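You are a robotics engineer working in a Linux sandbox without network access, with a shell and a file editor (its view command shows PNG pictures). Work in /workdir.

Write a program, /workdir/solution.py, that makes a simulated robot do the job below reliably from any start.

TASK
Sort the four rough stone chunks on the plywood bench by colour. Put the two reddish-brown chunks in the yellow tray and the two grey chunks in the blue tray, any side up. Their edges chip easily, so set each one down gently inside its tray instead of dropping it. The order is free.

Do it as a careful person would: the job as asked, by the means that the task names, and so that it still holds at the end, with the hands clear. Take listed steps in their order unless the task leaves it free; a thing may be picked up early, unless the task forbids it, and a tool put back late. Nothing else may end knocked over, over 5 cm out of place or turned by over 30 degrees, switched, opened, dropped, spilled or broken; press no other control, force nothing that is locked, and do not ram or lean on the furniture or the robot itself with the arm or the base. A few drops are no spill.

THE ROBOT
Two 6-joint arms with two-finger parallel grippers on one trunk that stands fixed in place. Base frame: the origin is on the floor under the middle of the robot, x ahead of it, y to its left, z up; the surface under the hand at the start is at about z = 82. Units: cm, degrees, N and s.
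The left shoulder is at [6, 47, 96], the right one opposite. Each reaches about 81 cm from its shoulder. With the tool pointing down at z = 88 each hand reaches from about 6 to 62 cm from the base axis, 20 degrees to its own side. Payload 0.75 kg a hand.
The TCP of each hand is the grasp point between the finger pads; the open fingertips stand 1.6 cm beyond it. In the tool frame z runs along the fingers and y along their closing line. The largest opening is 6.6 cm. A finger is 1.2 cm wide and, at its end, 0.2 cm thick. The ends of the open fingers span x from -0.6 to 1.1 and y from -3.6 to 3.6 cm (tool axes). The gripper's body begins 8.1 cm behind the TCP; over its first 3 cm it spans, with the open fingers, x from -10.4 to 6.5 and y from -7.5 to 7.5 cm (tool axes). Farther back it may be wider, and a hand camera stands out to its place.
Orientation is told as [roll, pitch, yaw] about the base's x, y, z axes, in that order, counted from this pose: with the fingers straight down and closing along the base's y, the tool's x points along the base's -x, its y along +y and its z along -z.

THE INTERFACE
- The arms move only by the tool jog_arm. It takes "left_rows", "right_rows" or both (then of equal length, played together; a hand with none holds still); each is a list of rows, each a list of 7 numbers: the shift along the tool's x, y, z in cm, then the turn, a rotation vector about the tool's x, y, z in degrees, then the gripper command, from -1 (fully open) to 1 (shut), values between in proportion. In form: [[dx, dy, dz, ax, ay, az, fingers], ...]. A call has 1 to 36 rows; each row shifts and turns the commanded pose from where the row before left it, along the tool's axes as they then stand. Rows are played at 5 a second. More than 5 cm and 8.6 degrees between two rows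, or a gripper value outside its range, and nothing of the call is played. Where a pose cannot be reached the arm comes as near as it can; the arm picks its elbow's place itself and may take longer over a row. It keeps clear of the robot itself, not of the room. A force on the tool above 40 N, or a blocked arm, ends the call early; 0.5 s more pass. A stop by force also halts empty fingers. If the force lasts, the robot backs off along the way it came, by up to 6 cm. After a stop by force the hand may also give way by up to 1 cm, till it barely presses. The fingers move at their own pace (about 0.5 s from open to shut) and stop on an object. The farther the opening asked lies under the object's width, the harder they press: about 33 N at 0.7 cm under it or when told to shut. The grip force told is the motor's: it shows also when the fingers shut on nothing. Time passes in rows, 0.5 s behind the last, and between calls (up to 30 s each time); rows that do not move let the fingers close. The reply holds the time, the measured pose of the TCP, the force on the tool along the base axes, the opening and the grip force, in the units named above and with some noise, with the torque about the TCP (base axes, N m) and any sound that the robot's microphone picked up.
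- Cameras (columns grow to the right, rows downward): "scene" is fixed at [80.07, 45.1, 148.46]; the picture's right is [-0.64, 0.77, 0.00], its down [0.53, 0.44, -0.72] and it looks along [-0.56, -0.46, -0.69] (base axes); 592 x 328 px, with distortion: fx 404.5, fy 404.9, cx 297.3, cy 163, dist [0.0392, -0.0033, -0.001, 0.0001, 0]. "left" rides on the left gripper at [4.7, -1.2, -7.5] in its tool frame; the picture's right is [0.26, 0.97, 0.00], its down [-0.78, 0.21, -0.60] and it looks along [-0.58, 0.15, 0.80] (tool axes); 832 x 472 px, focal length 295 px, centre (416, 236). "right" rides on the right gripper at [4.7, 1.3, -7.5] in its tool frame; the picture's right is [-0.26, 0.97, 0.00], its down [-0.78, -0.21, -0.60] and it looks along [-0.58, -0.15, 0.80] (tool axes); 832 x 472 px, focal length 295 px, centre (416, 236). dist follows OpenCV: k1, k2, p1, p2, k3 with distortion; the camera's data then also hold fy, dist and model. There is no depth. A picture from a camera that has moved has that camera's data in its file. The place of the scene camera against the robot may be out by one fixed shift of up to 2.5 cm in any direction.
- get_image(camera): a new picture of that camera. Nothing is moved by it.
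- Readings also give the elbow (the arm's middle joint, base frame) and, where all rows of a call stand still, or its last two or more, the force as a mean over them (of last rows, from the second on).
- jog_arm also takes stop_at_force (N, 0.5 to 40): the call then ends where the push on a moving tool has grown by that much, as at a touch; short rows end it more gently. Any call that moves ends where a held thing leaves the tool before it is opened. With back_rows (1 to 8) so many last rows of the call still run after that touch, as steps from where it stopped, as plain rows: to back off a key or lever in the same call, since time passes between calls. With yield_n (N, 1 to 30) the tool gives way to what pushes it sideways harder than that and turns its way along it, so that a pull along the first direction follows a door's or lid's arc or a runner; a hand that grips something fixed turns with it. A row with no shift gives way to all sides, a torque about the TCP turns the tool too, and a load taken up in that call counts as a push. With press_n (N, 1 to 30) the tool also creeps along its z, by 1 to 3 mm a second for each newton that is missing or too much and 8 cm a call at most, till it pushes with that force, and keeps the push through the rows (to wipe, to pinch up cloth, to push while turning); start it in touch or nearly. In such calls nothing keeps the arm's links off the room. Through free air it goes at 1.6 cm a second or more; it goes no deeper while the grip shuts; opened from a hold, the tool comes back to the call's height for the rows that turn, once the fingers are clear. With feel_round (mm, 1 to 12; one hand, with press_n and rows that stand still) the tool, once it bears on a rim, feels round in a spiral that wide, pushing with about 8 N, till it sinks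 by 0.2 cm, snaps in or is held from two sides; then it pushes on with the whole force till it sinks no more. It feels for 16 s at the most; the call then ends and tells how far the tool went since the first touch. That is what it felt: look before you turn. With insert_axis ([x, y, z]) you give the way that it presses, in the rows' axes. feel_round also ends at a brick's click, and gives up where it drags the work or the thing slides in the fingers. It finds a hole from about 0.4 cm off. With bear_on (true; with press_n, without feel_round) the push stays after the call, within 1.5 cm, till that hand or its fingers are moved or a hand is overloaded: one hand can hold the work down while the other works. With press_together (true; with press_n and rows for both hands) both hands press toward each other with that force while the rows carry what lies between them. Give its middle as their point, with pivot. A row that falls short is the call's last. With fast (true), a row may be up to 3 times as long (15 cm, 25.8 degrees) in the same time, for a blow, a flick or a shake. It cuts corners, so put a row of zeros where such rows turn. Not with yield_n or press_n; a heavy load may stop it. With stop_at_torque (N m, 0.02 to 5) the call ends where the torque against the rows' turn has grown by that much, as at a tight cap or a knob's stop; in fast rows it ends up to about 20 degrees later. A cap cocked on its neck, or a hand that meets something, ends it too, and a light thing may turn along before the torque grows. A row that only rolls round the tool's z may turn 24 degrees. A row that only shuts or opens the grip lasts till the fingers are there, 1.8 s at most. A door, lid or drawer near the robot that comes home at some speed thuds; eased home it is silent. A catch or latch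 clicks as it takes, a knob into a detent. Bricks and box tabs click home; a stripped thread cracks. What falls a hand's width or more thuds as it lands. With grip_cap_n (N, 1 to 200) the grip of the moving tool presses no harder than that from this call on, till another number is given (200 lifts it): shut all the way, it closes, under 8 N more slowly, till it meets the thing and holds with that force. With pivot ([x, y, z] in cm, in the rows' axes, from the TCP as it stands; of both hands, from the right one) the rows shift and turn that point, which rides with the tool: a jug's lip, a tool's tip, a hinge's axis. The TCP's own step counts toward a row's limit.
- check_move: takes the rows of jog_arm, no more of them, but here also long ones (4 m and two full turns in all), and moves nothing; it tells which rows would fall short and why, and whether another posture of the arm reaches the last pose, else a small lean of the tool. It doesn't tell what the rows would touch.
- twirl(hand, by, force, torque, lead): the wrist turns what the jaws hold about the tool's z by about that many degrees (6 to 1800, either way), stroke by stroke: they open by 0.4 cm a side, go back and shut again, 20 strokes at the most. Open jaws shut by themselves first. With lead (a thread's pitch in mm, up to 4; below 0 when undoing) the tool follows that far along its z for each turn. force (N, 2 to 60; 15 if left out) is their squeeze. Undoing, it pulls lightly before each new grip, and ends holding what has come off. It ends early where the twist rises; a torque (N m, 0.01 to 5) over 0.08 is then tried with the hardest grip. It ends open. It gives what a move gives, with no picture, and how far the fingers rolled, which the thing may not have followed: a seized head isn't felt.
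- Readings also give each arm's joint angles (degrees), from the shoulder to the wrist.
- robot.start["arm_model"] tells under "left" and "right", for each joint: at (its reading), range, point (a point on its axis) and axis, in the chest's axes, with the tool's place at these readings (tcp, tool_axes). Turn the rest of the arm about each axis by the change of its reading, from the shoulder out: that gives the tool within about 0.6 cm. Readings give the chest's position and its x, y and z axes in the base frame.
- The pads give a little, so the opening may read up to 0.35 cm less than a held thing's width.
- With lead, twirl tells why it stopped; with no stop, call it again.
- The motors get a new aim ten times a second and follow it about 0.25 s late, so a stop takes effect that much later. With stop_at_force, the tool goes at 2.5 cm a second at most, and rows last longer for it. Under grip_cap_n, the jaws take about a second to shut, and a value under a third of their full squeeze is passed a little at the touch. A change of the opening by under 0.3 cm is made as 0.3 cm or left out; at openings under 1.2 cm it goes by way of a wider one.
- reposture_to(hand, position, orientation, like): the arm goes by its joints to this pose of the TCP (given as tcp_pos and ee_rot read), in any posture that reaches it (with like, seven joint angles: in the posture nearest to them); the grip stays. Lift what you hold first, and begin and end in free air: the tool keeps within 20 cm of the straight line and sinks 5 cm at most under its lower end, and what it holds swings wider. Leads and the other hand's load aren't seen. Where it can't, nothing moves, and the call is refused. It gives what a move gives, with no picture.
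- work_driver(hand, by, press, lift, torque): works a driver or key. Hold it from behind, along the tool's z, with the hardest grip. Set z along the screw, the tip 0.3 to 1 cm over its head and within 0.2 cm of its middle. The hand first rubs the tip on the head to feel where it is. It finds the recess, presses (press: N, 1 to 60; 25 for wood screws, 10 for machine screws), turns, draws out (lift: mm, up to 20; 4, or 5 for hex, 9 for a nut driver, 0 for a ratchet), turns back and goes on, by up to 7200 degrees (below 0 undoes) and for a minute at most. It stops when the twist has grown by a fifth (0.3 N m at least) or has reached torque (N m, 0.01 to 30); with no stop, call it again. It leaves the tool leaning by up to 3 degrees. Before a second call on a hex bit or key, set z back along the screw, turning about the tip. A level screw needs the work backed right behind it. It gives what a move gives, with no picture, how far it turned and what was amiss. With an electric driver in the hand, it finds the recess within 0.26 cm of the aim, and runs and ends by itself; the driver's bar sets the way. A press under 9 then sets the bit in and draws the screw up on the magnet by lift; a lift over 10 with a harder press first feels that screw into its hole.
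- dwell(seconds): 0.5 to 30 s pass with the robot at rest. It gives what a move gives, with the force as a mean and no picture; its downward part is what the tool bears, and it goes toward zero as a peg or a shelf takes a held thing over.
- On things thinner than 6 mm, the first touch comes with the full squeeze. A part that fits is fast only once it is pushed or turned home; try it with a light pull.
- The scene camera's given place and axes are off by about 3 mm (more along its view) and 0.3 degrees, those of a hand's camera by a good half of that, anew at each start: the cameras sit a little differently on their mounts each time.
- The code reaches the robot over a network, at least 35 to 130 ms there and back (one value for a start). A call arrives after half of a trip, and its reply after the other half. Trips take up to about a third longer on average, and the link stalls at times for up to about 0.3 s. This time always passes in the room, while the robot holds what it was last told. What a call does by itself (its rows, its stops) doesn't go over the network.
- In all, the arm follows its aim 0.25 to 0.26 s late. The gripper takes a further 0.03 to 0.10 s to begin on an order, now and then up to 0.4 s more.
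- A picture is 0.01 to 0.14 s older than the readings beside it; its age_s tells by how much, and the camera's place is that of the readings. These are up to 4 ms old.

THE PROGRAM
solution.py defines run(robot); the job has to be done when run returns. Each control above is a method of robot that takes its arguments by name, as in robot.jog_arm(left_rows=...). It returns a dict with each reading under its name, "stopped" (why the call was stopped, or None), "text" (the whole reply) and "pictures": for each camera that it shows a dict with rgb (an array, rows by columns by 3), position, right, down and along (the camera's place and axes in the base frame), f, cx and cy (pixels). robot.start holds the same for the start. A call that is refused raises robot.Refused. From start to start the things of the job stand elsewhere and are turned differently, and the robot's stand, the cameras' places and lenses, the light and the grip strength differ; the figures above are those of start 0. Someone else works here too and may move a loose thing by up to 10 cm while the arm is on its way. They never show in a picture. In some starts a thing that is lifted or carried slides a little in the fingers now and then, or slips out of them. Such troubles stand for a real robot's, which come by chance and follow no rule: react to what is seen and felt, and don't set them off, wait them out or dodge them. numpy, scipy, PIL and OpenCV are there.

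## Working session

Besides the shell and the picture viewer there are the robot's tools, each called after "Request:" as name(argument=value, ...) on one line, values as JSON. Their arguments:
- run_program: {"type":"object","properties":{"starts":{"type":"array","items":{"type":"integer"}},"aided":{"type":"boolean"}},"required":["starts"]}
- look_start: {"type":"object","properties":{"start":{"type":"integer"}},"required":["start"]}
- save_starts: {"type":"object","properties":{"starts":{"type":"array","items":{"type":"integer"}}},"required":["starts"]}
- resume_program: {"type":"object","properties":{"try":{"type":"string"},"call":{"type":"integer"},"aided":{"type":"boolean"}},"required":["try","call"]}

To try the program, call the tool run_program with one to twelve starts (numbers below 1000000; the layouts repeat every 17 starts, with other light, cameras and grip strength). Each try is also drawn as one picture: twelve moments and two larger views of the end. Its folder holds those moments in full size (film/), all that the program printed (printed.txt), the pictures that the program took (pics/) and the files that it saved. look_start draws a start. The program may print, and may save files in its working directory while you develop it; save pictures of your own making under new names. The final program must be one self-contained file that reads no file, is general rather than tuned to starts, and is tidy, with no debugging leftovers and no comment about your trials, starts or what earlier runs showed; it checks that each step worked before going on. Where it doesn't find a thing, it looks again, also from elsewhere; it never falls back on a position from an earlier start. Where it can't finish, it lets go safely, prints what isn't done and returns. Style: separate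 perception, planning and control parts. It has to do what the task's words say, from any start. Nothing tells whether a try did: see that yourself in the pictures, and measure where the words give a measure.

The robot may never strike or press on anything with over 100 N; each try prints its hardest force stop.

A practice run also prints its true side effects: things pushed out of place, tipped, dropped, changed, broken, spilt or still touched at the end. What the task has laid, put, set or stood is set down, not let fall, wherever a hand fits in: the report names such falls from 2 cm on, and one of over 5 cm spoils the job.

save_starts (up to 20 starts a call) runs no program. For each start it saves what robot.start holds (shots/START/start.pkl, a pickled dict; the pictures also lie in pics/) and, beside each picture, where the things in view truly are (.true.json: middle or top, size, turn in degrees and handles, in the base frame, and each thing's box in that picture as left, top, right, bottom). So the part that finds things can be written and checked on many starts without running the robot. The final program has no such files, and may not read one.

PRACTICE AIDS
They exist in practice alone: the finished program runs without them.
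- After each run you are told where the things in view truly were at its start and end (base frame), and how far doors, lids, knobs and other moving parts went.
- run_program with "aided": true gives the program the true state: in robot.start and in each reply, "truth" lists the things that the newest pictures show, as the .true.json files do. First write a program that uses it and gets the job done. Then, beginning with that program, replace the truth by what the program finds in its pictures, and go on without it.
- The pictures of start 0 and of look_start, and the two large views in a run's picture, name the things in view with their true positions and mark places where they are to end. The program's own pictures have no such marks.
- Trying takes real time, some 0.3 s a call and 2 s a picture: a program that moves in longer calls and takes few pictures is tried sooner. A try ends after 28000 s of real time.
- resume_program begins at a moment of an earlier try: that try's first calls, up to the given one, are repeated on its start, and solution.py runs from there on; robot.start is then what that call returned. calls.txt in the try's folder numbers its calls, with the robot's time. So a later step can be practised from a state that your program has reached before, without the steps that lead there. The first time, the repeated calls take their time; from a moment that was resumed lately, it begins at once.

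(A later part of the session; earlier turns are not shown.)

Request:
run_program(starts=[40800,40801,40802,40803,40804,40805,40806,40807,40808,40809,40810,40811])

```text
start 40800: the program ran to its end; ended at 272 s after 236 calls; force stops 0; side effects: none; picture: runs/049_start40800/film.png
truly, at the start (base frame, cm): rock sample middle [33.5, 15.9, 83.5], turned 84.0 degrees; parts tray middle [35.7, 28.1, 84.0], turned -89.0 degrees; rock sample middle [35.6, 7.5, 83.5], turned -73.0 degrees; parts tray middle [45.8, -8.1, 84.0], turned -92.0 degrees; rock sample middle [48.8, 28.3, 83.5], turned -149.0 degrees; rock sample middle [47.2, 5.9, 83.5], turned 68.0 degrees; battery cell middle [55.7, -12.0, 85.2], turned -70.0 degrees; circuit board middle [55.9, 0.0, 82.8], turned -89.0 degrees; blue servo horn middle [55.4, 36.5, 86.3], turned to -40.0 degrees (shut -80.0, open 80.0); circuit board middle [55.9, 10.0, 82.8], turned -90.0 degrees; servo middle [55.7, 38.0, 83.8], turned -86.0 degrees; red servo horn middle [56.0, 44.6, 86.3], turned to 50.0 degrees (shut -80.0, open 80.0); servo middle [55.7, 46.0, 83.8], turned -96.0 degrees; circuit board middle [55.9, 20.0, 82.8], turned -92.0 degrees; battery cell middle [55.7, -30.0, 85.2], turned -70.0 degrees; board programmer flash key middle [69.2, -2.5, 86.5], slid to -0.0 (shut 0.0, open 0.3)
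truly, at the end (base frame, cm): rock sample middle [36.2, 31.1, 83.9], turned 87.0 degrees; parts tray middle [36.0, 28.0, 84.0], turned -90.0 degrees; rock sample middle [45.9, -4.2, 83.9], turned -91.0 degrees; parts tray middle [45.8, -8.1, 84.0], turned -92.0 degrees; rock sample middle [36.2, 24.8, 83.9], turned 159.0 degrees; rock sample middle [45.5, -10.7, 83.9], turned 75.0 degrees; blue servo horn middle [55.4, 36.5, 86.3], turned to -40.0 degrees (shut -80.0, open 80.0); servo middle [55.7, 38.0, 83.8], turned -86.0 degrees; battery cell middle [55.7, -30.0, 85.2], turned -70.0 degrees; soldering station switch middle [53.8, -59.0, 86.0], turned to -0.0 degrees (shut 0.0, open 24.0); iron lead middle [39.7, -67.1, 82.7]; soldering station heat dial middle [53.2, -65.8, 85.4], turned to 0.0 degrees (shut 0.0, open 120.0); circuit board middle [55.9, 20.0, 82.8], turned -92.0 degrees; soldering station middle [62.0, -64.0, 87.5], turned -90.0 degrees; encoder test rig zero key middle [73.3, -46.0, 99.5], slid to -0.0 (shut 0.0, open 0.3); battery cell middle [55.7, -12.0, 85.2], turned -70.0 degrees
truly, parts that move: blue servo horn turns from -80 (shut) to 80 (open) degrees: -40 at the start, -40 to -40 on the way, -40 at the end; red servo horn turns from -80 (shut) to 80 (open) degrees: 50 at the start, 50 to 50 on the way, 50 at the end; board programmer flash key slides from 0 (shut) to 3 (open) mm: -0 at the start, -0 to -0 on the way, -0 at the end; soldering station switch turns from 0 (shut) to 24 (open) degrees: -0 at the start, -0 to -0 on the way, -0 at the end; soldering station heat dial turns from 0 (shut) to 120 (open) degrees: 0 at the start, 0 to 0 on the way, 0 at the end; cell tester contact arm turns from 0 (shut) to 110 (open) degrees: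 110 at the start, 110 to 110 on the way, 110 at the end; cell tester test key slides from 0 (shut) to 3 (open) mm: -0 at the start, -0 to -0 on the way, -0 at the end; servo tester dial turns from 0 (shut) to 120 (open) degrees: 0 at the start, 0 to 0 on the way, 0 at the end
Done: 2 of 2 red chunks are known to lie in the yellow tray.
Done: 2 of 2 grey chunks are known to lie in the blue tray.

start 40801: the program ran to its end; ended at 205 s after 190 calls; force stops 0; side effects: none; picture: runs/049_start40801/film.png
truly, at the start (base frame, cm): rock sample middle [33.1, 11.2, 83.5], turned -109.0 degrees; parts tray middle [40.5, 25.3, 84.0], turned -64.0 degrees; rock sample middle [37.1, 1.4, 83.5], turned 11.0 degrees; parts tray middle [46.0, -22.4, 84.0], turned 154.0 degrees; rock sample middle [45.9, 11.3, 83.5], turned 159.0 degrees; rock sample middle [46.7, -0.5, 83.5], turned 39.0 degrees; circuit board middle [59.2, 13.9, 82.8], turned -92.0 degrees; blue servo horn middle [58.7, 30.4, 86.3], turned to -40.0 degrees (shut -80.0, open 80.0); circuit board middle [59.2, 3.9, 82.8], turned -90.0 degrees; servo middle [59.0, 31.9, 83.8], turned -86.0 degrees; battery cell middle [59.0, -18.1, 85.2], turned -70.0 degrees; circuit board middle [59.2, -6.1, 82.8], turned -89.0 degrees; red servo horn middle [59.3, 38.5, 86.3], turned to 50.0 degrees (shut -80.0, open 80.0); servo tester dial middle [70.0, 19.0, 88.2], turned to 0.0 degrees (shut 0.0, open 120.0); servo middle [59.0, 39.9, 83.8], turned -96.0 degrees; board programmer safety lid middle [71.3, -0.2, 87.6], turned to -0.0 degrees (shut 0.0, open 100.0)
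truly, at the end (base frame, cm): rock sample middle [42.0, 22.3, 83.9], turned -100.0 degrees; parts tray middle [40.5, 25.3, 84.0], turned -64.0 degrees; rock sample middle [49.6, -23.8, 83.9], turned -25.0 degrees; parts tray middle [46.2, -22.3, 84.0], turned 154.0 degrees; rock sample middle [39.4, 27.7, 83.9], turned 111.0 degrees; rock sample middle [43.7, -21.3, 83.9], turned -29.0 degrees; red servo horn middle [59.3, 38.5, 86.3], turned to 50.0 degrees (shut -80.0, open 80.0); battery cell middle [59.0, -36.1, 85.2], turned -70.0 degrees; servo middle [59.0, 39.9, 83.8], turned -96.0 degrees; blue servo horn middle [58.7, 30.4, 86.3], turned to -40.0 degrees (shut -80.0, open 80.0); servo middle [59.0, 31.9, 83.8], turned -86.0 degrees; battery cell middle [59.0, -18.1, 85.2], turned -70.0 degrees; iron lead middle [39.7, -77.1, 82.7]
truly, parts that move: blue servo horn turns from -80 (shut) to 80 (open) degrees: -40 at the start, -40 to -40 on the way, -40 at the end; red servo horn turns from -80 (shut) to 80 (open) degrees: 50 at the start, 50 to 50 on the way, 50 at the end; servo tester dial turns from 0 (shut) to 120 (open) degrees: 0 at the start, 0 to 0 on the way, 0 at the end; board programmer safety lid turns from 0 (shut) to 100 (open) degrees: -0 at the start, -0 to -0 on the way, -0 at the end; board programmer flash key slides from 0 (shut) to 3 (open) mm: -0 at the start, -0 to -0 on the way, -0 at the end; cell tester contact arm turns from 0 (shut) to 110 (open) degrees: 110 at the start, 110 to 110 on the way, 110 at the end; cell tester test key slides from 0 (shut) to 3 (open) mm: -0 at the start, -0 to -0 on the way, -0 at the end; board programmer firmware dial turns from 0 (shut) to 120 (open) degrees: 0 at the start, 0 to 0 on the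 way, 0 at the end
Done: 2 of 2 red chunks are known to lie in the yellow tray.
Done: 2 of 2 grey chunks are known to lie in the blue tray.

start 40802: the program ran to its end; ended at 279 s after 247 calls; force stops 0; side effects: none; picture: runs/049_start40802/film.png
truly, at the start (base frame, cm): rock sample middle [38.9, 11.0, 83.5], turned -128.0 degrees; parts tray middle [43.6, 32.3, 84.0], turned -58.0 degrees; rock sample middle [34.5, -3.0, 83.5], turned 153.0 degrees; parts tray middle [41.6, -23.9, 84.0], turned -19.0 degrees; rock sample middle [48.4, 12.3, 83.5], turned 96.0 degrees; rock sample middle [43.7, 3.6, 83.5], turned 170.0 degrees; blue servo horn middle [54.7, 31.5, 86.3], turned to -40.0 degrees (shut -80.0, open 80.0); servo middle [55.0, 33.0, 83.8], turned -86.0 degrees; circuit board middle [55.2, 15.0, 82.8], turned -92.0 degrees; red servo horn middle [55.3, 39.6, 86.3], turned to 50.0 degrees (shut -80.0, open 80.0); battery cell middle [55.0, -17.0, 85.2], turned -70.0 degrees; circuit board middle [55.2, -5.0, 82.8], turned -89.0 degrees; servo middle [55.0, 41.0, 83.8], turned -96.0 degrees; circuit board middle [55.2, 5.0, 82.8], turned -90.0 degrees; servo tester dial middle [70.0, 24.0, 88.2], turned to 0.0 degrees (shut 0.0, open 120.0); battery cell middle [55.0, -35.0, 85.2], turned -70.0 degrees
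truly, at the end (base frame, cm): rock sample middle [45.3, 29.4, 83.9], turned -175.0 degrees; parts tray middle [43.2, 32.4, 84.0], turned -58.0 degrees; rock sample middle [45.0, -25.7, 83.9], turned 155.0 degrees; parts tray middle [41.2, -24.8, 84.0], turned -19.0 degrees; rock sample middle [42.1, 34.2, 83.9], turned 4.0 degrees; rock sample middle [39.0, -23.9, 83.9], turned 166.0 degrees; red servo horn middle [55.3, 39.6, 86.3], turned to 50.0 degrees (shut -80.0, open 80.0); battery cell middle [55.0, -35.0, 85.2], turned -70.0 degrees; servo middle [55.0, 41.0, 83.8], turned -96.0 degrees; blue servo horn middle [54.7, 31.5, 86.3], turned to -40.0 degrees (shut -80.0, open 80.0); servo middle [55.0, 33.0, 83.8], turned -86.0 degrees; soldering station switch middle [53.8, -64.0, 86.0], turned to -0.0 degrees (shut 0.0, open 24.0); iron lead middle [39.7, -72.1, 82.7]; battery cell middle [55.0, -17.0, 85.2], turned -70.0 degrees; circuit board middle [55.2, 15.0, 82.8], turned -92.0 degrees; encoder test rig zero key middle [73.3, -51.0, 99.5], slid to -0.0 (shut 0.0, open 0.3)
truly, parts that move: blue servo horn turns from -80 (shut) to 80 (open) degrees: -40 at the start, -40 to -40 on the way, -40 at the end; red servo horn turns from -80 (shut) to 80 (open) degrees: 50 at the start, 50 to 50 on the way, 50 at the end; servo tester dial turns from 0 (shut) to 120 (open) degrees: 0 at the start, 0 to 0 on the way, 0 at the end; board programmer flash key slides from 0 (shut) to 3 (open) mm: -0 at the start, -0 to -0 on the way, -0 at the end; soldering station switch turns from 0 (shut) to 24 (open) degrees: -0 at the start, -0 to -0 on the way, -0 at the end; cell tester test key slides from 0 (shut) to 3 (open) mm: -0 at the start, -0 to -0 on the way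, -0 at the end; cell tester contact arm turns from 0 (shut) to 110 (open) degrees: 110 at the start, 110 to 110 on the way, 110 at the end; soldering station heat dial turns from 0 (shut) to 120 (open) degrees: 0 at the start, 0 to 0 on the way, 0 at the end
the chunk is no longer where it was
no chunk lies where one was expected
Done: 2 of 2 red chunks are known to lie in the yellow tray.
Done: 2 of 2 grey chunks are known to lie in the blue tray.

start 40803: the program ran to its end; ended at 199 s after 191 calls; force stops 0; side effects: none; picture: runs/049_start40803/film.png
truly, at the start (base frame, cm): rock sample middle [33.4, 0.1, 83.5], turned -165.0 degrees; parts tray middle [39.5, 24.2, 84.0], turned -6.0 degrees; rock sample middle [34.2, -7.0, 83.5], turned -177.0 degrees; parts tray middle [38.9, -21.7, 84.0], turned 57.0 degrees; rock sample middle [45.6, 7.6, 83.5], turned 28.0 degrees; rock sample middle [42.0, -3.0, 83.5], turned 101.0 degrees; battery cell middle [55.3, -17.0, 85.2], turned -70.0 degrees; circuit board middle [55.5, 15.0, 82.8], turned -92.0 degrees; circuit board middle [55.5, 5.0, 82.8], turned -90.0 degrees; circuit board middle [55.5, -5.0, 82.8], turned -89.0 degrees; blue servo horn middle [55.0, 31.5, 86.3], turned to -40.0 degrees (shut -80.0, open 80.0); battery cell middle [55.3, -35.0, 85.2], turned -70.0 degrees; servo middle [55.3, 33.0, 83.8], turned -86.0 degrees; servo middle [55.3, 41.0, 83.8], turned -96.0 degrees; board programmer flash key middle [69.2, -7.5, 86.5], slid to -0.0 (shut 0.0, open 0.3); servo tester dial middle [70.0, 24.0, 88.2], turned to 0.0 degrees (shut 0.0, open 120.0)
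truly, at the end (base frame, cm): rock sample middle [42.6, 23.8, 83.9], turned -29.0 degrees; parts tray middle [39.6, 24.1, 84.0], turned -6.0 degrees; rock sample middle [40.6, -18.6, 83.9], turned 164.0 degrees; parts tray middle [38.6, -21.4, 84.0], turned 57.0 degrees; rock sample middle [36.8, 24.3, 83.9], turned 17.0 degrees; rock sample middle [36.8, -23.7, 83.9], turned 42.0 degrees; red servo horn middle [55.6, 39.6, 86.3], turned to 50.0 degrees (shut -80.0, open 80.0); battery cell middle [55.3, -35.0, 85.2], turned -70.0 degrees; blue servo horn middle [55.0, 31.5, 86.3], turned to -40.0 degrees (shut -80.0, open 80.0); servo middle [55.3, 41.0, 83.8], turned -96.0 degrees; servo middle [55.3, 33.0, 83.8], turned -86.0 degrees; soldering station switch middle [53.8, -64.0, 86.0], turned to -0.0 degrees (shut 0.0, open 24.0); iron lead middle [39.7, -72.1, 82.7]; battery cell middle [55.3, -17.0, 85.2], turned -70.0 degrees; circuit board middle [55.5, 15.0, 82.8], turned -92.0 degrees; encoder test rig zero key middle [73.3, -51.0, 99.5], slid to -0.0 (shut 0.0, open 0.3)
truly, parts that move: blue servo horn turns from -80 (shut) to 80 (open) degrees: -40 at the start, -40 to -40 on the way, -40 at the end; board programmer flash key slides from 0 (shut) to 3 (open) mm: -0 at the start, -0 to -0 on the way, -0 at the end; servo tester dial turns from 0 (shut) to 120 (open) degrees: 0 at the start, 0 to 0 on the way, 0 at the end; cell tester contact arm turns from 0 (shut) to 110 (open) degrees: 110 at the start, 110 to 110 on the way, 110 at the end; cell tester test key slides from 0 (shut) to 3 (open) mm: -0 at the start, -0 to -0 on the way, -0 at the end; red servo horn turns from -80 (shut) to 80 (open) degrees: 50 at the start, 50 to 50 on the way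, 50 at the end; board programmer safety lid turns from 0 (shut) to 100 (open) degrees: -0 at the start, -0 to -0 on the way, -0 at the end; board programmer firmware dial turns from 0 (shut) to 120 (open) degrees: 0 at the start, 0 to 0 on the way, 0 at the end
Done: 2 of 2 red chunks are known to lie in the yellow tray.
Done: 2 of 2 grey chunks are known to lie in the blue tray.

start 40804: the program ran to its end; ended at 196 s after 191 calls; force stops 0; side effects: none; picture: runs/049_start40804/film.png
truly, at the start (base frame, cm): rock sample middle [33.3, -1.6, 83.5], turned -101.0 degrees; parts tray middle [46.6, 25.9, 84.0], turned -82.0 degrees; rock sample middle [35.8, -9.4, 83.5], turned 58.0 degrees; parts tray middle [42.8, -24.4, 84.0], turned -121.0 degrees; rock sample middle [40.6, 13.2, 83.5], turned 148.0 degrees; rock sample middle [45.1, -9.8, 83.5], turned -151.0 degrees; battery cell middle [59.0, -23.7, 85.2], turned -70.0 degrees; circuit board middle [59.2, -11.7, 82.8], turned -89.0 degrees; blue servo horn middle [58.7, 24.8, 86.3], turned to -40.0 degrees (shut -80.0, open 80.0); circuit board middle [59.2, 8.3, 82.8], turned -92.0 degrees; circuit board middle [59.2, -1.7, 82.8], turned -90.0 degrees; servo middle [59.0, 26.3, 83.8], turned -86.0 degrees; red servo horn middle [59.3, 32.9, 86.3], turned to 50.0 degrees (shut -80.0, open 80.0); board programmer flash key middle [69.2, -12.5, 86.5], slid to -0.0 (shut 0.0, open 0.3); servo middle [59.0, 34.3, 83.8], turned -96.0 degrees; servo tester dial middle [70.0, 19.0, 88.2], turned to 0.0 degrees (shut 0.0, open 120.0)
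truly, at the end (base frame, cm): rock sample middle [45.8, 29.1, 83.9], turned -100.0 degrees; parts tray middle [46.1, 25.9, 84.0], turned -80.0 degrees; rock sample middle [41.6, -27.0, 83.9], turned 53.0 degrees; parts tray middle [42.8, -24.4, 84.0], turned -121.0 degrees; rock sample middle [46.5, 22.8, 83.9], turned -168.0 degrees; rock sample middle [44.5, -21.5, 83.9], turned -122.0 degrees; battery cell middle [59.0, -41.7, 85.2], turned -70.0 degrees; red servo horn middle [59.3, 32.9, 86.3], turned to 50.0 degrees (shut -80.0, open 80.0); servo middle [59.0, 34.3, 83.8], turned -96.0 degrees; blue servo horn middle [58.7, 24.8, 86.3], turned to -40.0 degrees (shut -80.0, open 80.0); servo middle [59.0, 26.3, 83.8], turned -86.0 degrees; battery cell middle [59.0, -23.7, 85.2], turned -70.0 degrees; iron lead middle [39.7, -77.1, 82.7]
truly, parts that move: blue servo horn turns from -80 (shut) to 80 (open) degrees: -40 at the start, -40 to -40 on the way, -40 at the end; red servo horn turns from -80 (shut) to 80 (open) degrees: 50 at the start, 50 to 50 on the way, 50 at the end; board programmer flash key slides from 0 (shut) to 3 (open) mm: -0 at the start, -0 to -0 on the way, -0 at the end; servo tester dial turns from 0 (shut) to 120 (open) degrees: 0 at the start, 0 to 0 on the way, 0 at the end; cell tester contact arm turns from 0 (shut) to 110 (open) degrees: 110 at the start, 110 to 110 on the way, 110 at the end; cell tester test key slides from 0 (shut) to 3 (open) mm: -0 at the start, -0 to -0 on the way, -0 at the end; encoder test rig handwheel turns from 0 (shut) to 360 (open) degrees: 0 at the start, 0 to 0 on the way, 0 at the end; board programmer firmware dial turns from 0 (shut) to 120 (open) degrees: 0 at the start, 0 to 0 on the way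, 0 at the end
Done: 2 of 2 red chunks are known to lie in the yellow tray.
Done: 2 of 2 grey chunks are known to lie in the blue tray.

start 40805: the program ran to its end; ended at 277 s after 265 calls; force stops 0; side effects: none; picture: runs/049_start40805/film.png
truly, at the start (base frame, cm): rock sample middle [43.6, -6.2, 83.5], turned -114.0 degrees; parts tray middle [39.8, 17.1, 84.0], turned 153.0 degrees; rock sample middle [39.8, -16.8, 83.5], turned -168.0 degrees; parts tray middle [43.4, -39.2, 84.0], turned -171.0 degrees; rock sample middle [52.3, -6.5, 83.5], turned 12.0 degrees; rock sample middle [48.1, -18.0, 83.5], turned 92.0 degrees; battery cell middle [59.0, -31.6, 85.2], turned -70.0 degrees; circuit board middle [59.2, 0.4, 82.8], turned -92.0 degrees; blue servo horn middle [58.7, 16.9, 86.3], turned to -40.0 degrees (shut -80.0, open 80.0); circuit board middle [59.2, -19.6, 82.8], turned -89.0 degrees; circuit board middle [59.2, -9.6, 82.8], turned -90.0 degrees; servo middle [59.0, 18.4, 83.8], turned -86.0 degrees; red servo horn middle [59.3, 25.0, 86.3], turned to 50.0 degrees (shut -80.0, open 80.0); battery cell middle [59.0, -49.6, 85.2], turned -70.0 degrees; servo middle [59.0, 26.4, 83.8], turned -96.0 degrees
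truly, at the end (base frame, cm): rock sample middle [42.6, 15.6, 83.9], turned -131.0 degrees; parts tray middle [39.5, 17.9, 84.0], turned 154.0 degrees; rock sample middle [41.4, -39.3, 83.9], turned 180.0 degrees; parts tray middle [43.5, -39.2, 84.0], turned -171.0 degrees; rock sample middle [38.2, 18.5, 83.9], turned 1.0 degrees; rock sample middle [47.0, -38.3, 83.9], turned 116.0 degrees; soldering station switch middle [53.8, -59.0, 86.0], turned to -0.0 degrees (shut 0.0, open 24.0); iron lead middle [39.7, -67.1, 82.7]; battery cell middle [59.0, -49.6, 85.2], turned -70.0 degrees; battery cell middle [59.0, -31.6, 85.2], turned -70.0 degrees; red servo horn middle [59.3, 25.0, 86.3], turned to 50.0 degrees (shut -80.0, open 80.0); servo middle [59.0, 26.4, 83.8], turned -96.0 degrees; soldering station middle [62.0, -64.0, 87.5], turned -90.0 degrees; blue servo horn middle [58.7, 16.9, 86.3], turned to -40.0 degrees (shut -80.0, open 80.0); servo middle [59.0, 18.4, 83.8], turned -86.0 degrees; circuit board middle [59.2, -19.6, 82.8], turned -89.0 degrees
truly, parts that move: blue servo horn turns from -80 (shut) to 80 (open) degrees: -40 at the start, -40 to -40 on the way, -40 at the end; red servo horn turns from -80 (shut) to 80 (open) degrees: 50 at the start, 50 to 50 on the way, 50 at the end; soldering station switch turns from 0 (shut) to 24 (open) degrees: -0 at the start, -0 to -0 on the way, -0 at the end; encoder test rig zero key slides from 0 (shut) to 3 (open) mm: -0 at the start, -0 to -0 on the way, -0 at the end; encoder test rig handwheel turns from 0 (shut) to 360 (open) degrees: 0 at the start, 0 to 0 on the way, 0 at the end; cell tester test key slides from 0 (shut) to 3 (open) mm: -0 at the start, -0 to -0 on the way, -0 at the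 end; servo tester dial turns from 0 (shut) to 120 (open) degrees: 0 at the start, 0 to 0 on the way, 0 at the end; cell tester contact arm turns from 0 (shut) to 110 (open) degrees: 110 at the start, 110 to 110 on the way, 110 at the end
Done: 2 of 2 red chunks are known to lie in the yellow tray.
Done: 2 of 2 grey chunks are known to lie in the blue tray.

start 40806: the program ran to its end; ended at 264 s after 235 calls; force stops 0; side effects: none; picture: runs/049_start40806/film.png
truly, at the start (base frame, cm): rock sample middle [42.8, 12.2, 83.5], turned -97.0 degrees; parts tray middle [45.2, 30.1, 84.0], turned 68.0 degrees; rock sample middle [41.2, 2.1, 83.5], turned -97.0 degrees; parts tray middle [43.9, -14.3, 84.0], turned 33.0 degrees; rock sample middle [50.2, 13.1, 83.5], turned -166.0 degrees; rock sample middle [55.6, 6.2, 83.5], turned 160.0 degrees; blue servo horn middle [63.7, 35.6, 86.3], turned to -40.0 degrees (shut -80.0, open 80.0); circuit board middle [64.2, 19.1, 82.8], turned -92.0 degrees; battery cell middle [64.0, -12.9, 85.2], turned -70.0 degrees; servo middle [64.0, 37.1, 83.8], turned -86.0 degrees; circuit board middle [64.2, -0.9, 82.8], turned -89.0 degrees; red servo horn middle [64.3, 43.7, 86.3], turned to 50.0 degrees (shut -80.0, open 80.0); circuit board middle [64.2, 9.1, 82.8], turned -90.0 degrees; servo middle [64.0, 45.1, 83.8], turned -96.0 degrees
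truly, at the end (base frame, cm): rock sample middle [46.3, 33.1, 83.9], turned 101.0 degrees; parts tray middle [45.3, 30.1, 84.0], turned 68.0 degrees; rock sample middle [46.6, -12.5, 83.9], turned -144.0 degrees; parts tray middle [44.0, -14.2, 84.0], turned 32.0 degrees; rock sample middle [44.1, 27.2, 83.9], turned 114.0 degrees; rock sample middle [41.4, -15.6, 83.9], turned 95.0 degrees; blue servo horn middle [63.7, 35.6, 86.3], turned to -40.0 degrees (shut -80.0, open 80.0); red servo horn middle [64.3, 43.7, 86.3], turned to 50.0 degrees (shut -80.0, open 80.0); iron lead middle [44.7, -72.1, 82.7]; servo middle [64.0, 45.1, 83.8], turned -96.0 degrees; servo middle [64.0, 37.1, 83.8], turned -86.0 degrees; soldering station switch middle [58.8, -64.0, 86.0], turned to -0.0 degrees (shut 0.0, open 24.0); battery cell middle [64.0, -30.9, 85.2], turned -70.0 degrees
truly, parts that move: blue servo horn turns from -80 (shut) to 80 (open) degrees: -40 at the start, -40 to -40 on the way, -40 at the end; red servo horn turns from -80 (shut) to 80 (open) degrees: 50 at the start, 50 to 50 on the way, 50 at the end; cell tester contact arm turns from 0 (shut) to 110 (open) degrees: 110 at the start, 110 to 110 on the way, 110 at the end; board programmer flash key slides from 0 (shut) to 3 (open) mm: -0 at the start, -0 to -0 on the way, -0 at the end; cell tester test key slides from 0 (shut) to 3 (open) mm: -0 at the start, -0 to -0 on the way, -0 at the end; board programmer firmware dial turns from 0 (shut) to 120 (open) degrees: 0 at the start, 0 to 0 on the way, 0 at the end; servo tester dial turns from 0 (shut) to 120 (open) degrees: 0 at the start, 0 to 0 on the way, 0 at the end; board programmer safety lid turns from 0 (shut) to 100 (open) degrees: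 -0 at the start, -0 to -0 on the way, -0 at the end
Done: 2 of 2 red chunks are known to lie in the yellow tray.
Done: 2 of 2 grey chunks are known to lie in the blue tray.

start 40807: the program ran to its end; ended at 232 s after 204 calls; force stops 0; side effects: none; picture: runs/049_start40807/film.png
truly, at the start (base frame, cm): rock sample middle [42.5, 15.6, 83.5], turned 33.0 degrees; parts tray middle [39.6, 29.8, 84.0], turned 122.0 degrees; rock sample middle [34.8, 3.6, 83.5], turned -140.0 degrees; parts tray middle [39.2, -24.6, 84.0], turned 5.0 degrees; rock sample middle [34.0, 11.9, 83.5], turned -132.0 degrees; rock sample middle [47.0, -6.6, 83.5], turned -136.0 degrees; blue servo horn middle [54.9, 26.5, 86.3], turned to -40.0 degrees (shut -80.0, open 80.0); servo middle [55.2, 28.0, 83.8], turned -86.0 degrees; circuit board middle [55.4, 10.0, 82.8], turned -92.0 degrees; circuit board middle [55.4, -10.0, 82.8], turned -89.0 degrees; battery cell middle [55.2, -22.0, 85.2], turned -70.0 degrees; red servo horn middle [55.5, 34.6, 86.3], turned to 50.0 degrees (shut -80.0, open 80.0); circuit board middle [55.4, 0.0, 82.8], turned -90.0 degrees; servo middle [55.2, 36.0, 83.8], turned -96.0 degrees; servo tester dial middle [70.0, 19.0, 88.2], turned to 0.0 degrees (shut 0.0, open 120.0)
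truly, at the end (base frame, cm): rock sample middle [38.2, 32.6, 83.9], turned 6.0 degrees; parts tray middle [39.5, 30.2, 84.0], turned 122.0 degrees; rock sample middle [42.2, -24.3, 83.9], turned -176.0 degrees; parts tray middle [39.1, -24.9, 84.0], turned 5.0 degrees; rock sample middle [41.7, 27.3, 83.9], turned -69.0 degrees; rock sample middle [35.8, -25.0, 83.9], turned 130.0 degrees; battery cell middle [55.2, -40.0, 85.2], turned -70.0 degrees; servo middle [55.2, 36.0, 83.8], turned -96.0 degrees; blue servo horn middle [54.9, 26.5, 86.3], turned to -40.0 degrees (shut -80.0, open 80.0); servo middle [55.2, 28.0, 83.8], turned -86.0 degrees; battery cell middle [55.2, -22.0, 85.2], turned -70.0 degrees; soldering station switch middle [53.8, -69.0, 86.0], turned to -0.0 degrees (shut 0.0, open 24.0); iron lead middle [39.7, -77.1, 82.7]
truly, parts that move: blue servo horn turns from -80 (shut) to 80 (open) degrees: -40 at the start, -40 to -40 on the way, -40 at the end; red servo horn turns from -80 (shut) to 80 (open) degrees: 50 at the start, 50 to 50 on the way, 50 at the end; servo tester dial turns from 0 (shut) to 120 (open) degrees: 0 at the start, 0 to 0 on the way, 0 at the end; soldering station switch turns from 0 (shut) to 24 (open) degrees: -0 at the start, -0 to -0 on the way, -0 at the end; cell tester test key slides from 0 (shut) to 3 (open) mm: -0 at the start, -0 to -0 on the way, -0 at the end; cell tester contact arm turns from 0 (shut) to 110 (open) degrees: 110 at the start, 110 to 110 on the way, 110 at the end; board programmer flash key slides from 0 (shut) to 3 (open) mm: -0 at the start, -0 to -0 on the way, -0 at the end; board programmer safety lid turns from 0 (shut) to 100 (open) degrees: -0 at the start, -0 to -0 on the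 way, -0 at the end
the chunk is no longer where it was
Done: 2 of 2 red chunks are known to lie in the yellow tray.
Done: 2 of 2 grey chunks are known to lie in the blue tray.

start 40808: the program ran to its end; ended at 210 s after 202 calls; force stops 0; side effects: none; picture: runs/049_start40808/film.png
truly, at the start (base frame, cm): rock sample middle [36.1, 6.1, 83.5], turned 128.0 degrees; parts tray middle [38.3, 22.5, 84.0], turned -42.0 degrees; rock sample middle [35.4, -2.5, 83.5], turned -107.0 degrees; parts tray middle [40.0, -22.5, 84.0], turned 90.0 degrees; rock sample middle [44.4, 3.7, 83.5], turned -172.0 degrees; rock sample middle [46.6, -3.7, 83.5], turned 38.0 degrees; circuit board middle [54.3, -10.0, 82.8], turned -89.0 degrees; battery cell middle [54.1, -22.0, 85.2], turned -70.0 degrees; circuit board middle [54.3, 0.0, 82.8], turned -90.0 degrees; circuit board middle [54.3, 10.0, 82.8], turned -92.0 degrees; blue servo horn middle [53.8, 26.5, 86.3], turned to -40.0 degrees (shut -80.0, open 80.0); servo middle [54.1, 28.0, 83.8], turned -86.0 degrees; board programmer flash key middle [69.2, -12.5, 86.5], slid to -0.0 (shut 0.0, open 0.3); red servo horn middle [54.4, 34.6, 86.3], turned to 50.0 degrees (shut -80.0, open 80.0); servo middle [54.1, 36.0, 83.8], turned -96.0 degrees; board programmer safety lid middle [71.3, -0.2, 87.6], turned to -0.0 degrees (shut 0.0, open 100.0)
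truly, at the end (base frame, cm): rock sample middle [36.4, 24.1, 83.9], turned 149.0 degrees; parts tray middle [38.5, 22.3, 84.0], turned -42.0 degrees; rock sample middle [40.3, -18.8, 83.9], turned -93.0 degrees; parts tray middle [40.0, -22.5, 84.0], turned 90.0 degrees; rock sample middle [41.2, 19.7, 83.9], turned -180.0 degrees; rock sample middle [40.2, -25.2, 83.9], turned 90.0 degrees; battery cell middle [54.1, -40.0, 85.2], turned -70.0 degrees; red servo horn middle [54.4, 34.6, 86.3], turned to 50.0 degrees (shut -80.0, open 80.0); servo middle [54.1, 36.0, 83.8], turned -96.0 degrees; blue servo horn middle [53.8, 26.5, 86.3], turned to -40.0 degrees (shut -80.0, open 80.0); servo middle [54.1, 28.0, 83.8], turned -86.0 degrees; battery cell middle [54.1, -22.0, 85.2], turned -70.0 degrees; iron lead middle [39.7, -77.1, 82.7]
truly, parts that move: blue servo horn turns from -80 (shut) to 80 (open) degrees: -40 at the start, -40 to -40 on the way, -40 at the end; board programmer flash key slides from 0 (shut) to 3 (open) mm: -0 at the start, -0 to -0 on the way, -0 at the end; red servo horn turns from -80 (shut) to 80 (open) degrees: 50 at the start, 50 to 50 on the way, 50 at the end; board programmer safety lid turns from 0 (shut) to 100 (open) degrees: -0 at the start, -0 to -0 on the way, -0 at the end; cell tester contact arm turns from 0 (shut) to 110 (open) degrees: 110 at the start, 110 to 110 on the way, 110 at the end; cell tester test key slides from 0 (shut) to 3 (open) mm: -0 at the start, -0 to -0 on the way, -0 at the end; servo tester dial turns from 0 (shut) to 120 (open) degrees: 0 at the start, 0 to 0 on the way, 0 at the end; board programmer firmware dial turns from 0 (shut) to 120 (open) degrees: 0 at the start, 0 to 0 on the way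, 0 at the end
the chunk is no longer where it was
Done: 2 of 2 red chunks are known to lie in the yellow tray.
Done: 2 of 2 grey chunks are known to lie in the blue tray.

start 40809: the program ran to its end; ended at 215 s after 195 calls; force stops 0; side effects: none; picture: runs/049_start40809/film.png
truly, at the start (base frame, cm): rock sample middle [35.2, 8.6, 83.5], turned 22.0 degrees; parts tray middle [37.4, 33.4, 84.0], turned 69.0 degrees; rock sample middle [37.0, 0.8, 83.5], turned -56.0 degrees; parts tray middle [44.3, -18.3, 84.0], turned 80.0 degrees; rock sample middle [46.6, 12.4, 83.5], turned 14.0 degrees; rock sample middle [48.1, 2.3, 83.5], turned -85.0 degrees; blue servo horn middle [55.1, 31.5, 86.3], turned to -40.0 degrees (shut -80.0, open 80.0); circuit board middle [55.6, 15.0, 82.8], turned -92.0 degrees; servo middle [55.4, 33.0, 83.8], turned -86.0 degrees; circuit board middle [55.6, 5.0, 82.8], turned -90.0 degrees; red servo horn middle [55.7, 39.6, 86.3], turned to 50.0 degrees (shut -80.0, open 80.0); servo middle [55.4, 41.0, 83.8], turned -96.0 degrees; servo tester dial middle [70.0, 24.0, 88.2], turned to 0.0 degrees (shut 0.0, open 120.0); circuit board middle [55.6, -5.0, 82.8], turned -89.0 degrees; battery cell middle [55.4, -17.0, 85.2], turned -70.0 degrees; board programmer safety lid middle [71.3, 4.8, 87.6], turned to -0.0 degrees (shut 0.0, open 100.0)
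truly, at the end (base frame, cm): rock sample middle [38.8, 36.6, 83.9], turned -119.0 degrees; parts tray middle [37.1, 33.5, 84.0], turned 69.0 degrees; rock sample middle [44.8, -14.4, 83.9], turned -113.0 degrees; parts tray middle [44.0, -18.3, 84.0], turned 80.0 degrees; rock sample middle [36.1, 30.6, 83.9], turned -96.0 degrees; rock sample middle [43.9, -19.3, 83.9], turned -24.0 degrees; red servo horn middle [55.7, 39.6, 86.3], turned to 50.0 degrees (shut -80.0, open 80.0); servo middle [55.4, 41.0, 83.8], turned -96.0 degrees; blue servo horn middle [55.1, 31.5, 86.3], turned to -40.0 degrees (shut -80.0, open 80.0); battery cell middle [55.4, -35.0, 85.2], turned -70.0 degrees; servo middle [55.4, 33.0, 83.8], turned -86.0 degrees; soldering station switch middle [53.8, -64.0, 86.0], turned to -0.0 degrees (shut 0.0, open 24.0); iron lead middle [39.7, -72.1, 82.7]; battery cell middle [55.4, -17.0, 85.2], turned -70.0 degrees; circuit board middle [55.6, 15.0, 82.8], turned -92.0 degrees; encoder test rig zero key middle [73.3, -51.0, 99.5], slid to -0.0 (shut 0.0, open 0.3)
truly, parts that move: blue servo horn turns from -80 (shut) to 80 (open) degrees: -40 at the start, -40 to -40 on the way, -40 at the end; red servo horn turns from -80 (shut) to 80 (open) degrees: 50 at the start, 50 to 50 on the way, 50 at the end; servo tester dial turns from 0 (shut) to 120 (open) degrees: 0 at the start, 0 to 0 on the way, 0 at the end; board programmer safety lid turns from 0 (shut) to 100 (open) degrees: -0 at the start, -0 to -0 on the way, -0 at the end; soldering station switch turns from 0 (shut) to 24 (open) degrees: -0 at the start, -0 to -0 on the way, -0 at the end; soldering station heat dial turns from 0 (shut) to 120 (open) degrees: 0 at the start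, 0 to 0 on the way, 0 at the end; cell tester contact arm turns from 0 (shut) to 110 (open) degrees: 110 at the start, 110 to 110 on the way, 110 at the end; cell tester test key slides from 0 (shut) to 3 (open) mm: -0 at the start, -0 to -0 on the way, -0 at the end
Done: 2 of 2 red chunks are known to lie in the yellow tray.
Done: 2 of 2 grey chunks are known to lie in the blue tray.

start 40810: the program ran to its end; ended at 273 s after 243 calls; force stops 0; side effects: none; picture: runs/049_start40810/film.png
truly, at the start (base frame, cm): rock sample middle [44.8, 9.2, 83.5], turned -80.0 degrees; parts tray middle [46.5, 36.5, 84.0], turned -139.0 degrees; rock sample middle [37.8, -4.9, 83.5], turned -93.0 degrees; parts tray middle [50.9, -18.6, 84.0], turned 3.0 degrees; rock sample middle [54.1, 14.1, 83.5], turned 0.0 degrees; rock sample middle [56.4, 8.0, 83.5], turned -2.0 degrees; blue servo horn middle [63.7, 35.3, 86.3], turned to -40.0 degrees (shut -80.0, open 80.0); servo middle [64.0, 36.8, 83.8], turned -86.0 degrees; red servo horn middle [64.3, 43.4, 86.3], turned to 50.0 degrees (shut -80.0, open 80.0); circuit board middle [64.2, 18.8, 82.8], turned -92.0 degrees; servo middle [64.0, 44.8, 83.8], turned -96.0 degrees; circuit board middle [64.2, 8.8, 82.8], turned -90.0 degrees; servo tester dial middle [75.0, 24.0, 88.2], turned to 0.0 degrees (shut 0.0, open 120.0); battery cell middle [64.0, -13.2, 85.2], turned -70.0 degrees; circuit board middle [64.2, -1.2, 82.8], turned -89.0 degrees
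truly, at the end (base frame, cm): rock sample middle [48.7, 38.4, 83.9], turned 90.0 degrees; parts tray middle [46.3, 36.7, 84.0], turned -140.0 degrees; rock sample middle [54.1, -18.2, 83.9], turned -177.0 degrees; parts tray middle [50.6, -18.8, 84.0], turned 3.0 degrees; rock sample middle [44.1, 34.4, 83.9], turned 73.0 degrees; rock sample middle [48.3, -18.6, 83.9], turned -1.0 degrees; red servo horn middle [64.3, 43.4, 86.3], turned to 50.0 degrees (shut -80.0, open 80.0); blue servo horn middle [63.7, 35.3, 86.3], turned to -40.0 degrees (shut -80.0, open 80.0); servo middle [64.0, 44.8, 83.8], turned -96.0 degrees; iron lead middle [44.7, -72.1, 82.7]; servo middle [64.0, 36.8, 83.8], turned -86.0 degrees; soldering station switch middle [58.8, -64.0, 86.0], turned to -0.0 degrees (shut 0.0, open 24.0); battery cell middle [64.0, -31.2, 85.2], turned -70.0 degrees
truly, parts that move: blue servo horn turns from -80 (shut) to 80 (open) degrees: -40 at the start, -40 to -40 on the way, -40 at the end; red servo horn turns from -80 (shut) to 80 (open) degrees: 50 at the start, 50 to 50 on the way, 50 at the end; servo tester dial turns from 0 (shut) to 120 (open) degrees: 0 at the start, 0 to 0 on the way, 0 at the end; soldering station switch turns from 0 (shut) to 24 (open) degrees: -0 at the start, -0 to -0 on the way, -0 at the end; soldering station heat dial turns from 0 (shut) to 120 (open) degrees: 0 at the start, 0 to 0 on the way, 0 at the end; cell tester contact arm turns from 0 (shut) to 110 (open) degrees: 110 at the start, 110 to 110 on the way, 110 at the end; board programmer flash key slides from 0 (shut) to 3 (open) mm: -0 at the start, -0 to -0 on the way, -0 at the end; cell tester test key slides from 0 (shut) to 3 (open) mm: -0 at the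 start, -0 to -0 on the way, -0 at the end
the chunk is no longer where it was
Done: 2 of 2 red chunks are known to lie in the yellow tray.
Done: 2 of 2 grey chunks are known to lie in the blue tray.

start 40811: the program ran to its end; ended at 218 s after 190 calls; force stops 0; side effects: none; picture: runs/049_start40811/film.png
truly, at the start (base frame, cm): rock sample middle [33.8, 4.0, 83.5], turned 2.0 degrees; parts tray middle [37.9, 18.3, 84.0], turned 65.0 degrees; rock sample middle [37.8, -2.8, 83.5], turned -159.0 degrees; parts tray middle [44.6, -27.3, 84.0], turned 91.0 degrees; rock sample middle [46.6, 3.8, 83.5], turned -140.0 degrees; rock sample middle [45.6, -6.6, 83.5], turned -76.0 degrees; circuit board middle [55.1, 10.0, 82.8], turned -92.0 degrees; blue servo horn middle [54.6, 26.5, 86.3], turned to -40.0 degrees (shut -80.0, open 80.0); circuit board middle [55.1, 0.0, 82.8], turned -90.0 degrees; servo middle [54.9, 28.0, 83.8], turned -86.0 degrees; battery cell middle [54.9, -22.0, 85.2], turned -70.0 degrees; circuit board middle [55.1, -10.0, 82.8], turned -89.0 degrees; servo tester dial middle [70.0, 19.0, 88.2], turned to 0.0 degrees (shut 0.0, open 120.0); battery cell middle [54.9, -40.0, 85.2], turned -70.0 degrees; board programmer safety lid middle [71.3, -0.2, 87.6], turned to -0.0 degrees (shut 0.0, open 100.0); board programmer flash key middle [69.2, -12.5, 86.5], slid to -0.0 (shut 0.0, open 0.3)
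truly, at the end (base frame, cm): rock sample middle [36.5, 14.5, 83.9], turned 46.0 degrees; parts tray middle [37.9, 18.3, 84.0], turned 65.0 degrees; rock sample middle [44.5, -29.5, 83.9], turned -118.0 degrees; parts tray middle [44.5, -27.3, 84.0], turned 91.0 degrees; rock sample middle [39.1, 20.2, 83.9], turned 86.0 degrees; rock sample middle [44.3, -23.7, 83.9], turned 23.0 degrees; battery cell middle [54.9, -40.0, 85.2], turned -70.0 degrees; battery cell middle [54.9, -22.0, 85.2], turned -70.0 degrees; iron lead middle [39.7, -77.1, 82.7]; cell tester test key middle [70.2, -33.0, 86.7], slid to -0.0 (shut 0.0, open 0.3)
truly, parts that move: blue servo horn turns from -80 (shut) to 80 (open) degrees: -40 at the start, -40 to -40 on the way, -40 at the end; servo tester dial turns from 0 (shut) to 120 (open) degrees: 0 at the start, 0 to 0 on the way, 0 at the end; board programmer safety lid turns from 0 (shut) to 100 (open) degrees: -0 at the start, -0 to -0 on the way, -0 at the end; board programmer flash key slides from 0 (shut) to 3 (open) mm: -0 at the start, -0 to -0 on the way, -0 at the end; cell tester contact arm turns from 0 (shut) to 110 (open) degrees: 110 at the start, 110 to 110 on the way, 110 at the end; cell tester test key slides from 0 (shut) to 3 (open) mm: -0 at the start, -0 to -0 on the way, -0 at the end; encoder test rig handwheel turns from 0 (shut) to 360 (open) degrees: 0 at the start, 0 to 0 on the way, 0 at the end; red servo horn turns from -80 (shut) to 80 (open) degrees: 50 at the start, 50 to 50 on the way, 50 at the end
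Done: 2 of 2 red chunks are known to lie in the yellow tray.
Done: 2 of 2 grey chunks are known to lie in the blue tray.
```

View /workdir/runs/049_start40802/film.png

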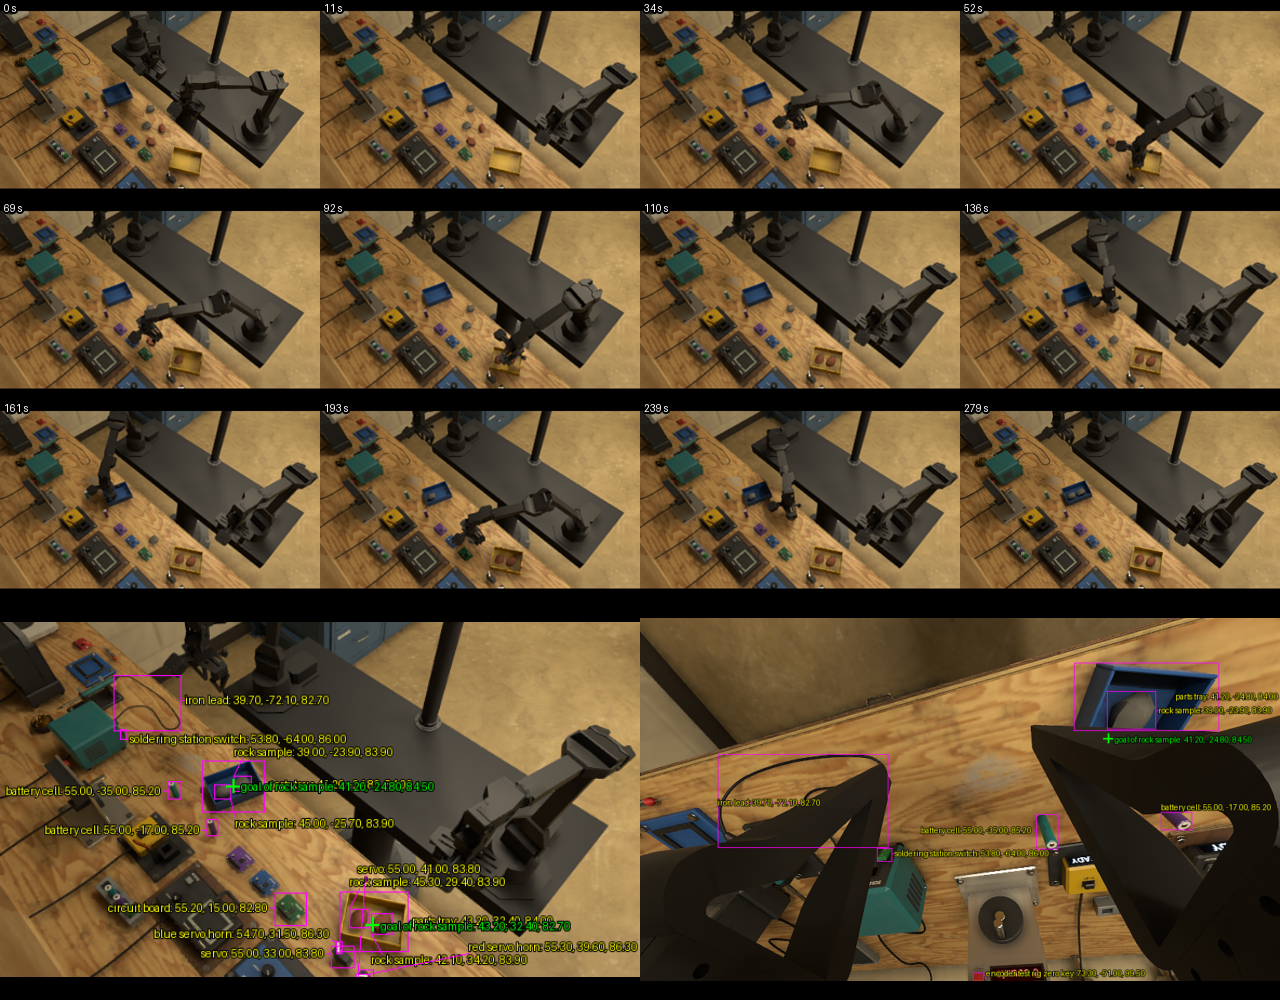

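```bash
cd /workdir && ls runs/049_start40802 && cat runs/049_start40802/printed.txt && grep -il "thud\|slip\|left the tool" runs/049_*/* 2>/dev/null; head -5 runs/049_start40802/calls.txt
```

```text
calls.txt
film
film.png
pics
printed.txt
solution.py
the chunk is no longer where it was
no chunk lies where one was expected
Done: 2 of 2 red chunks are known to lie in the yellow tray.
Done: 2 of 2 grey chunks are known to lie in the blue tray.
runs/049_start40800/solution.py
runs/049_start40801/solution.py
runs/049_start40802/solution.py
runs/049_start40803/solution.py
runs/049_start40804/solution.py
runs/049_start40805/solution.py
runs/049_start40806/solution.py
runs/049_start40807/solution.py
runs/049_start40808/solution.py
runs/049_start40809/solution.py
runs/049_start40810/solution.py
runs/049_start40811/solution.py
1 2.3 s jog_arm
2 5.7 s jog_arm
3 5.8 s get_image
4 8.6 s jog_arm
5 8.7 s get_image
```

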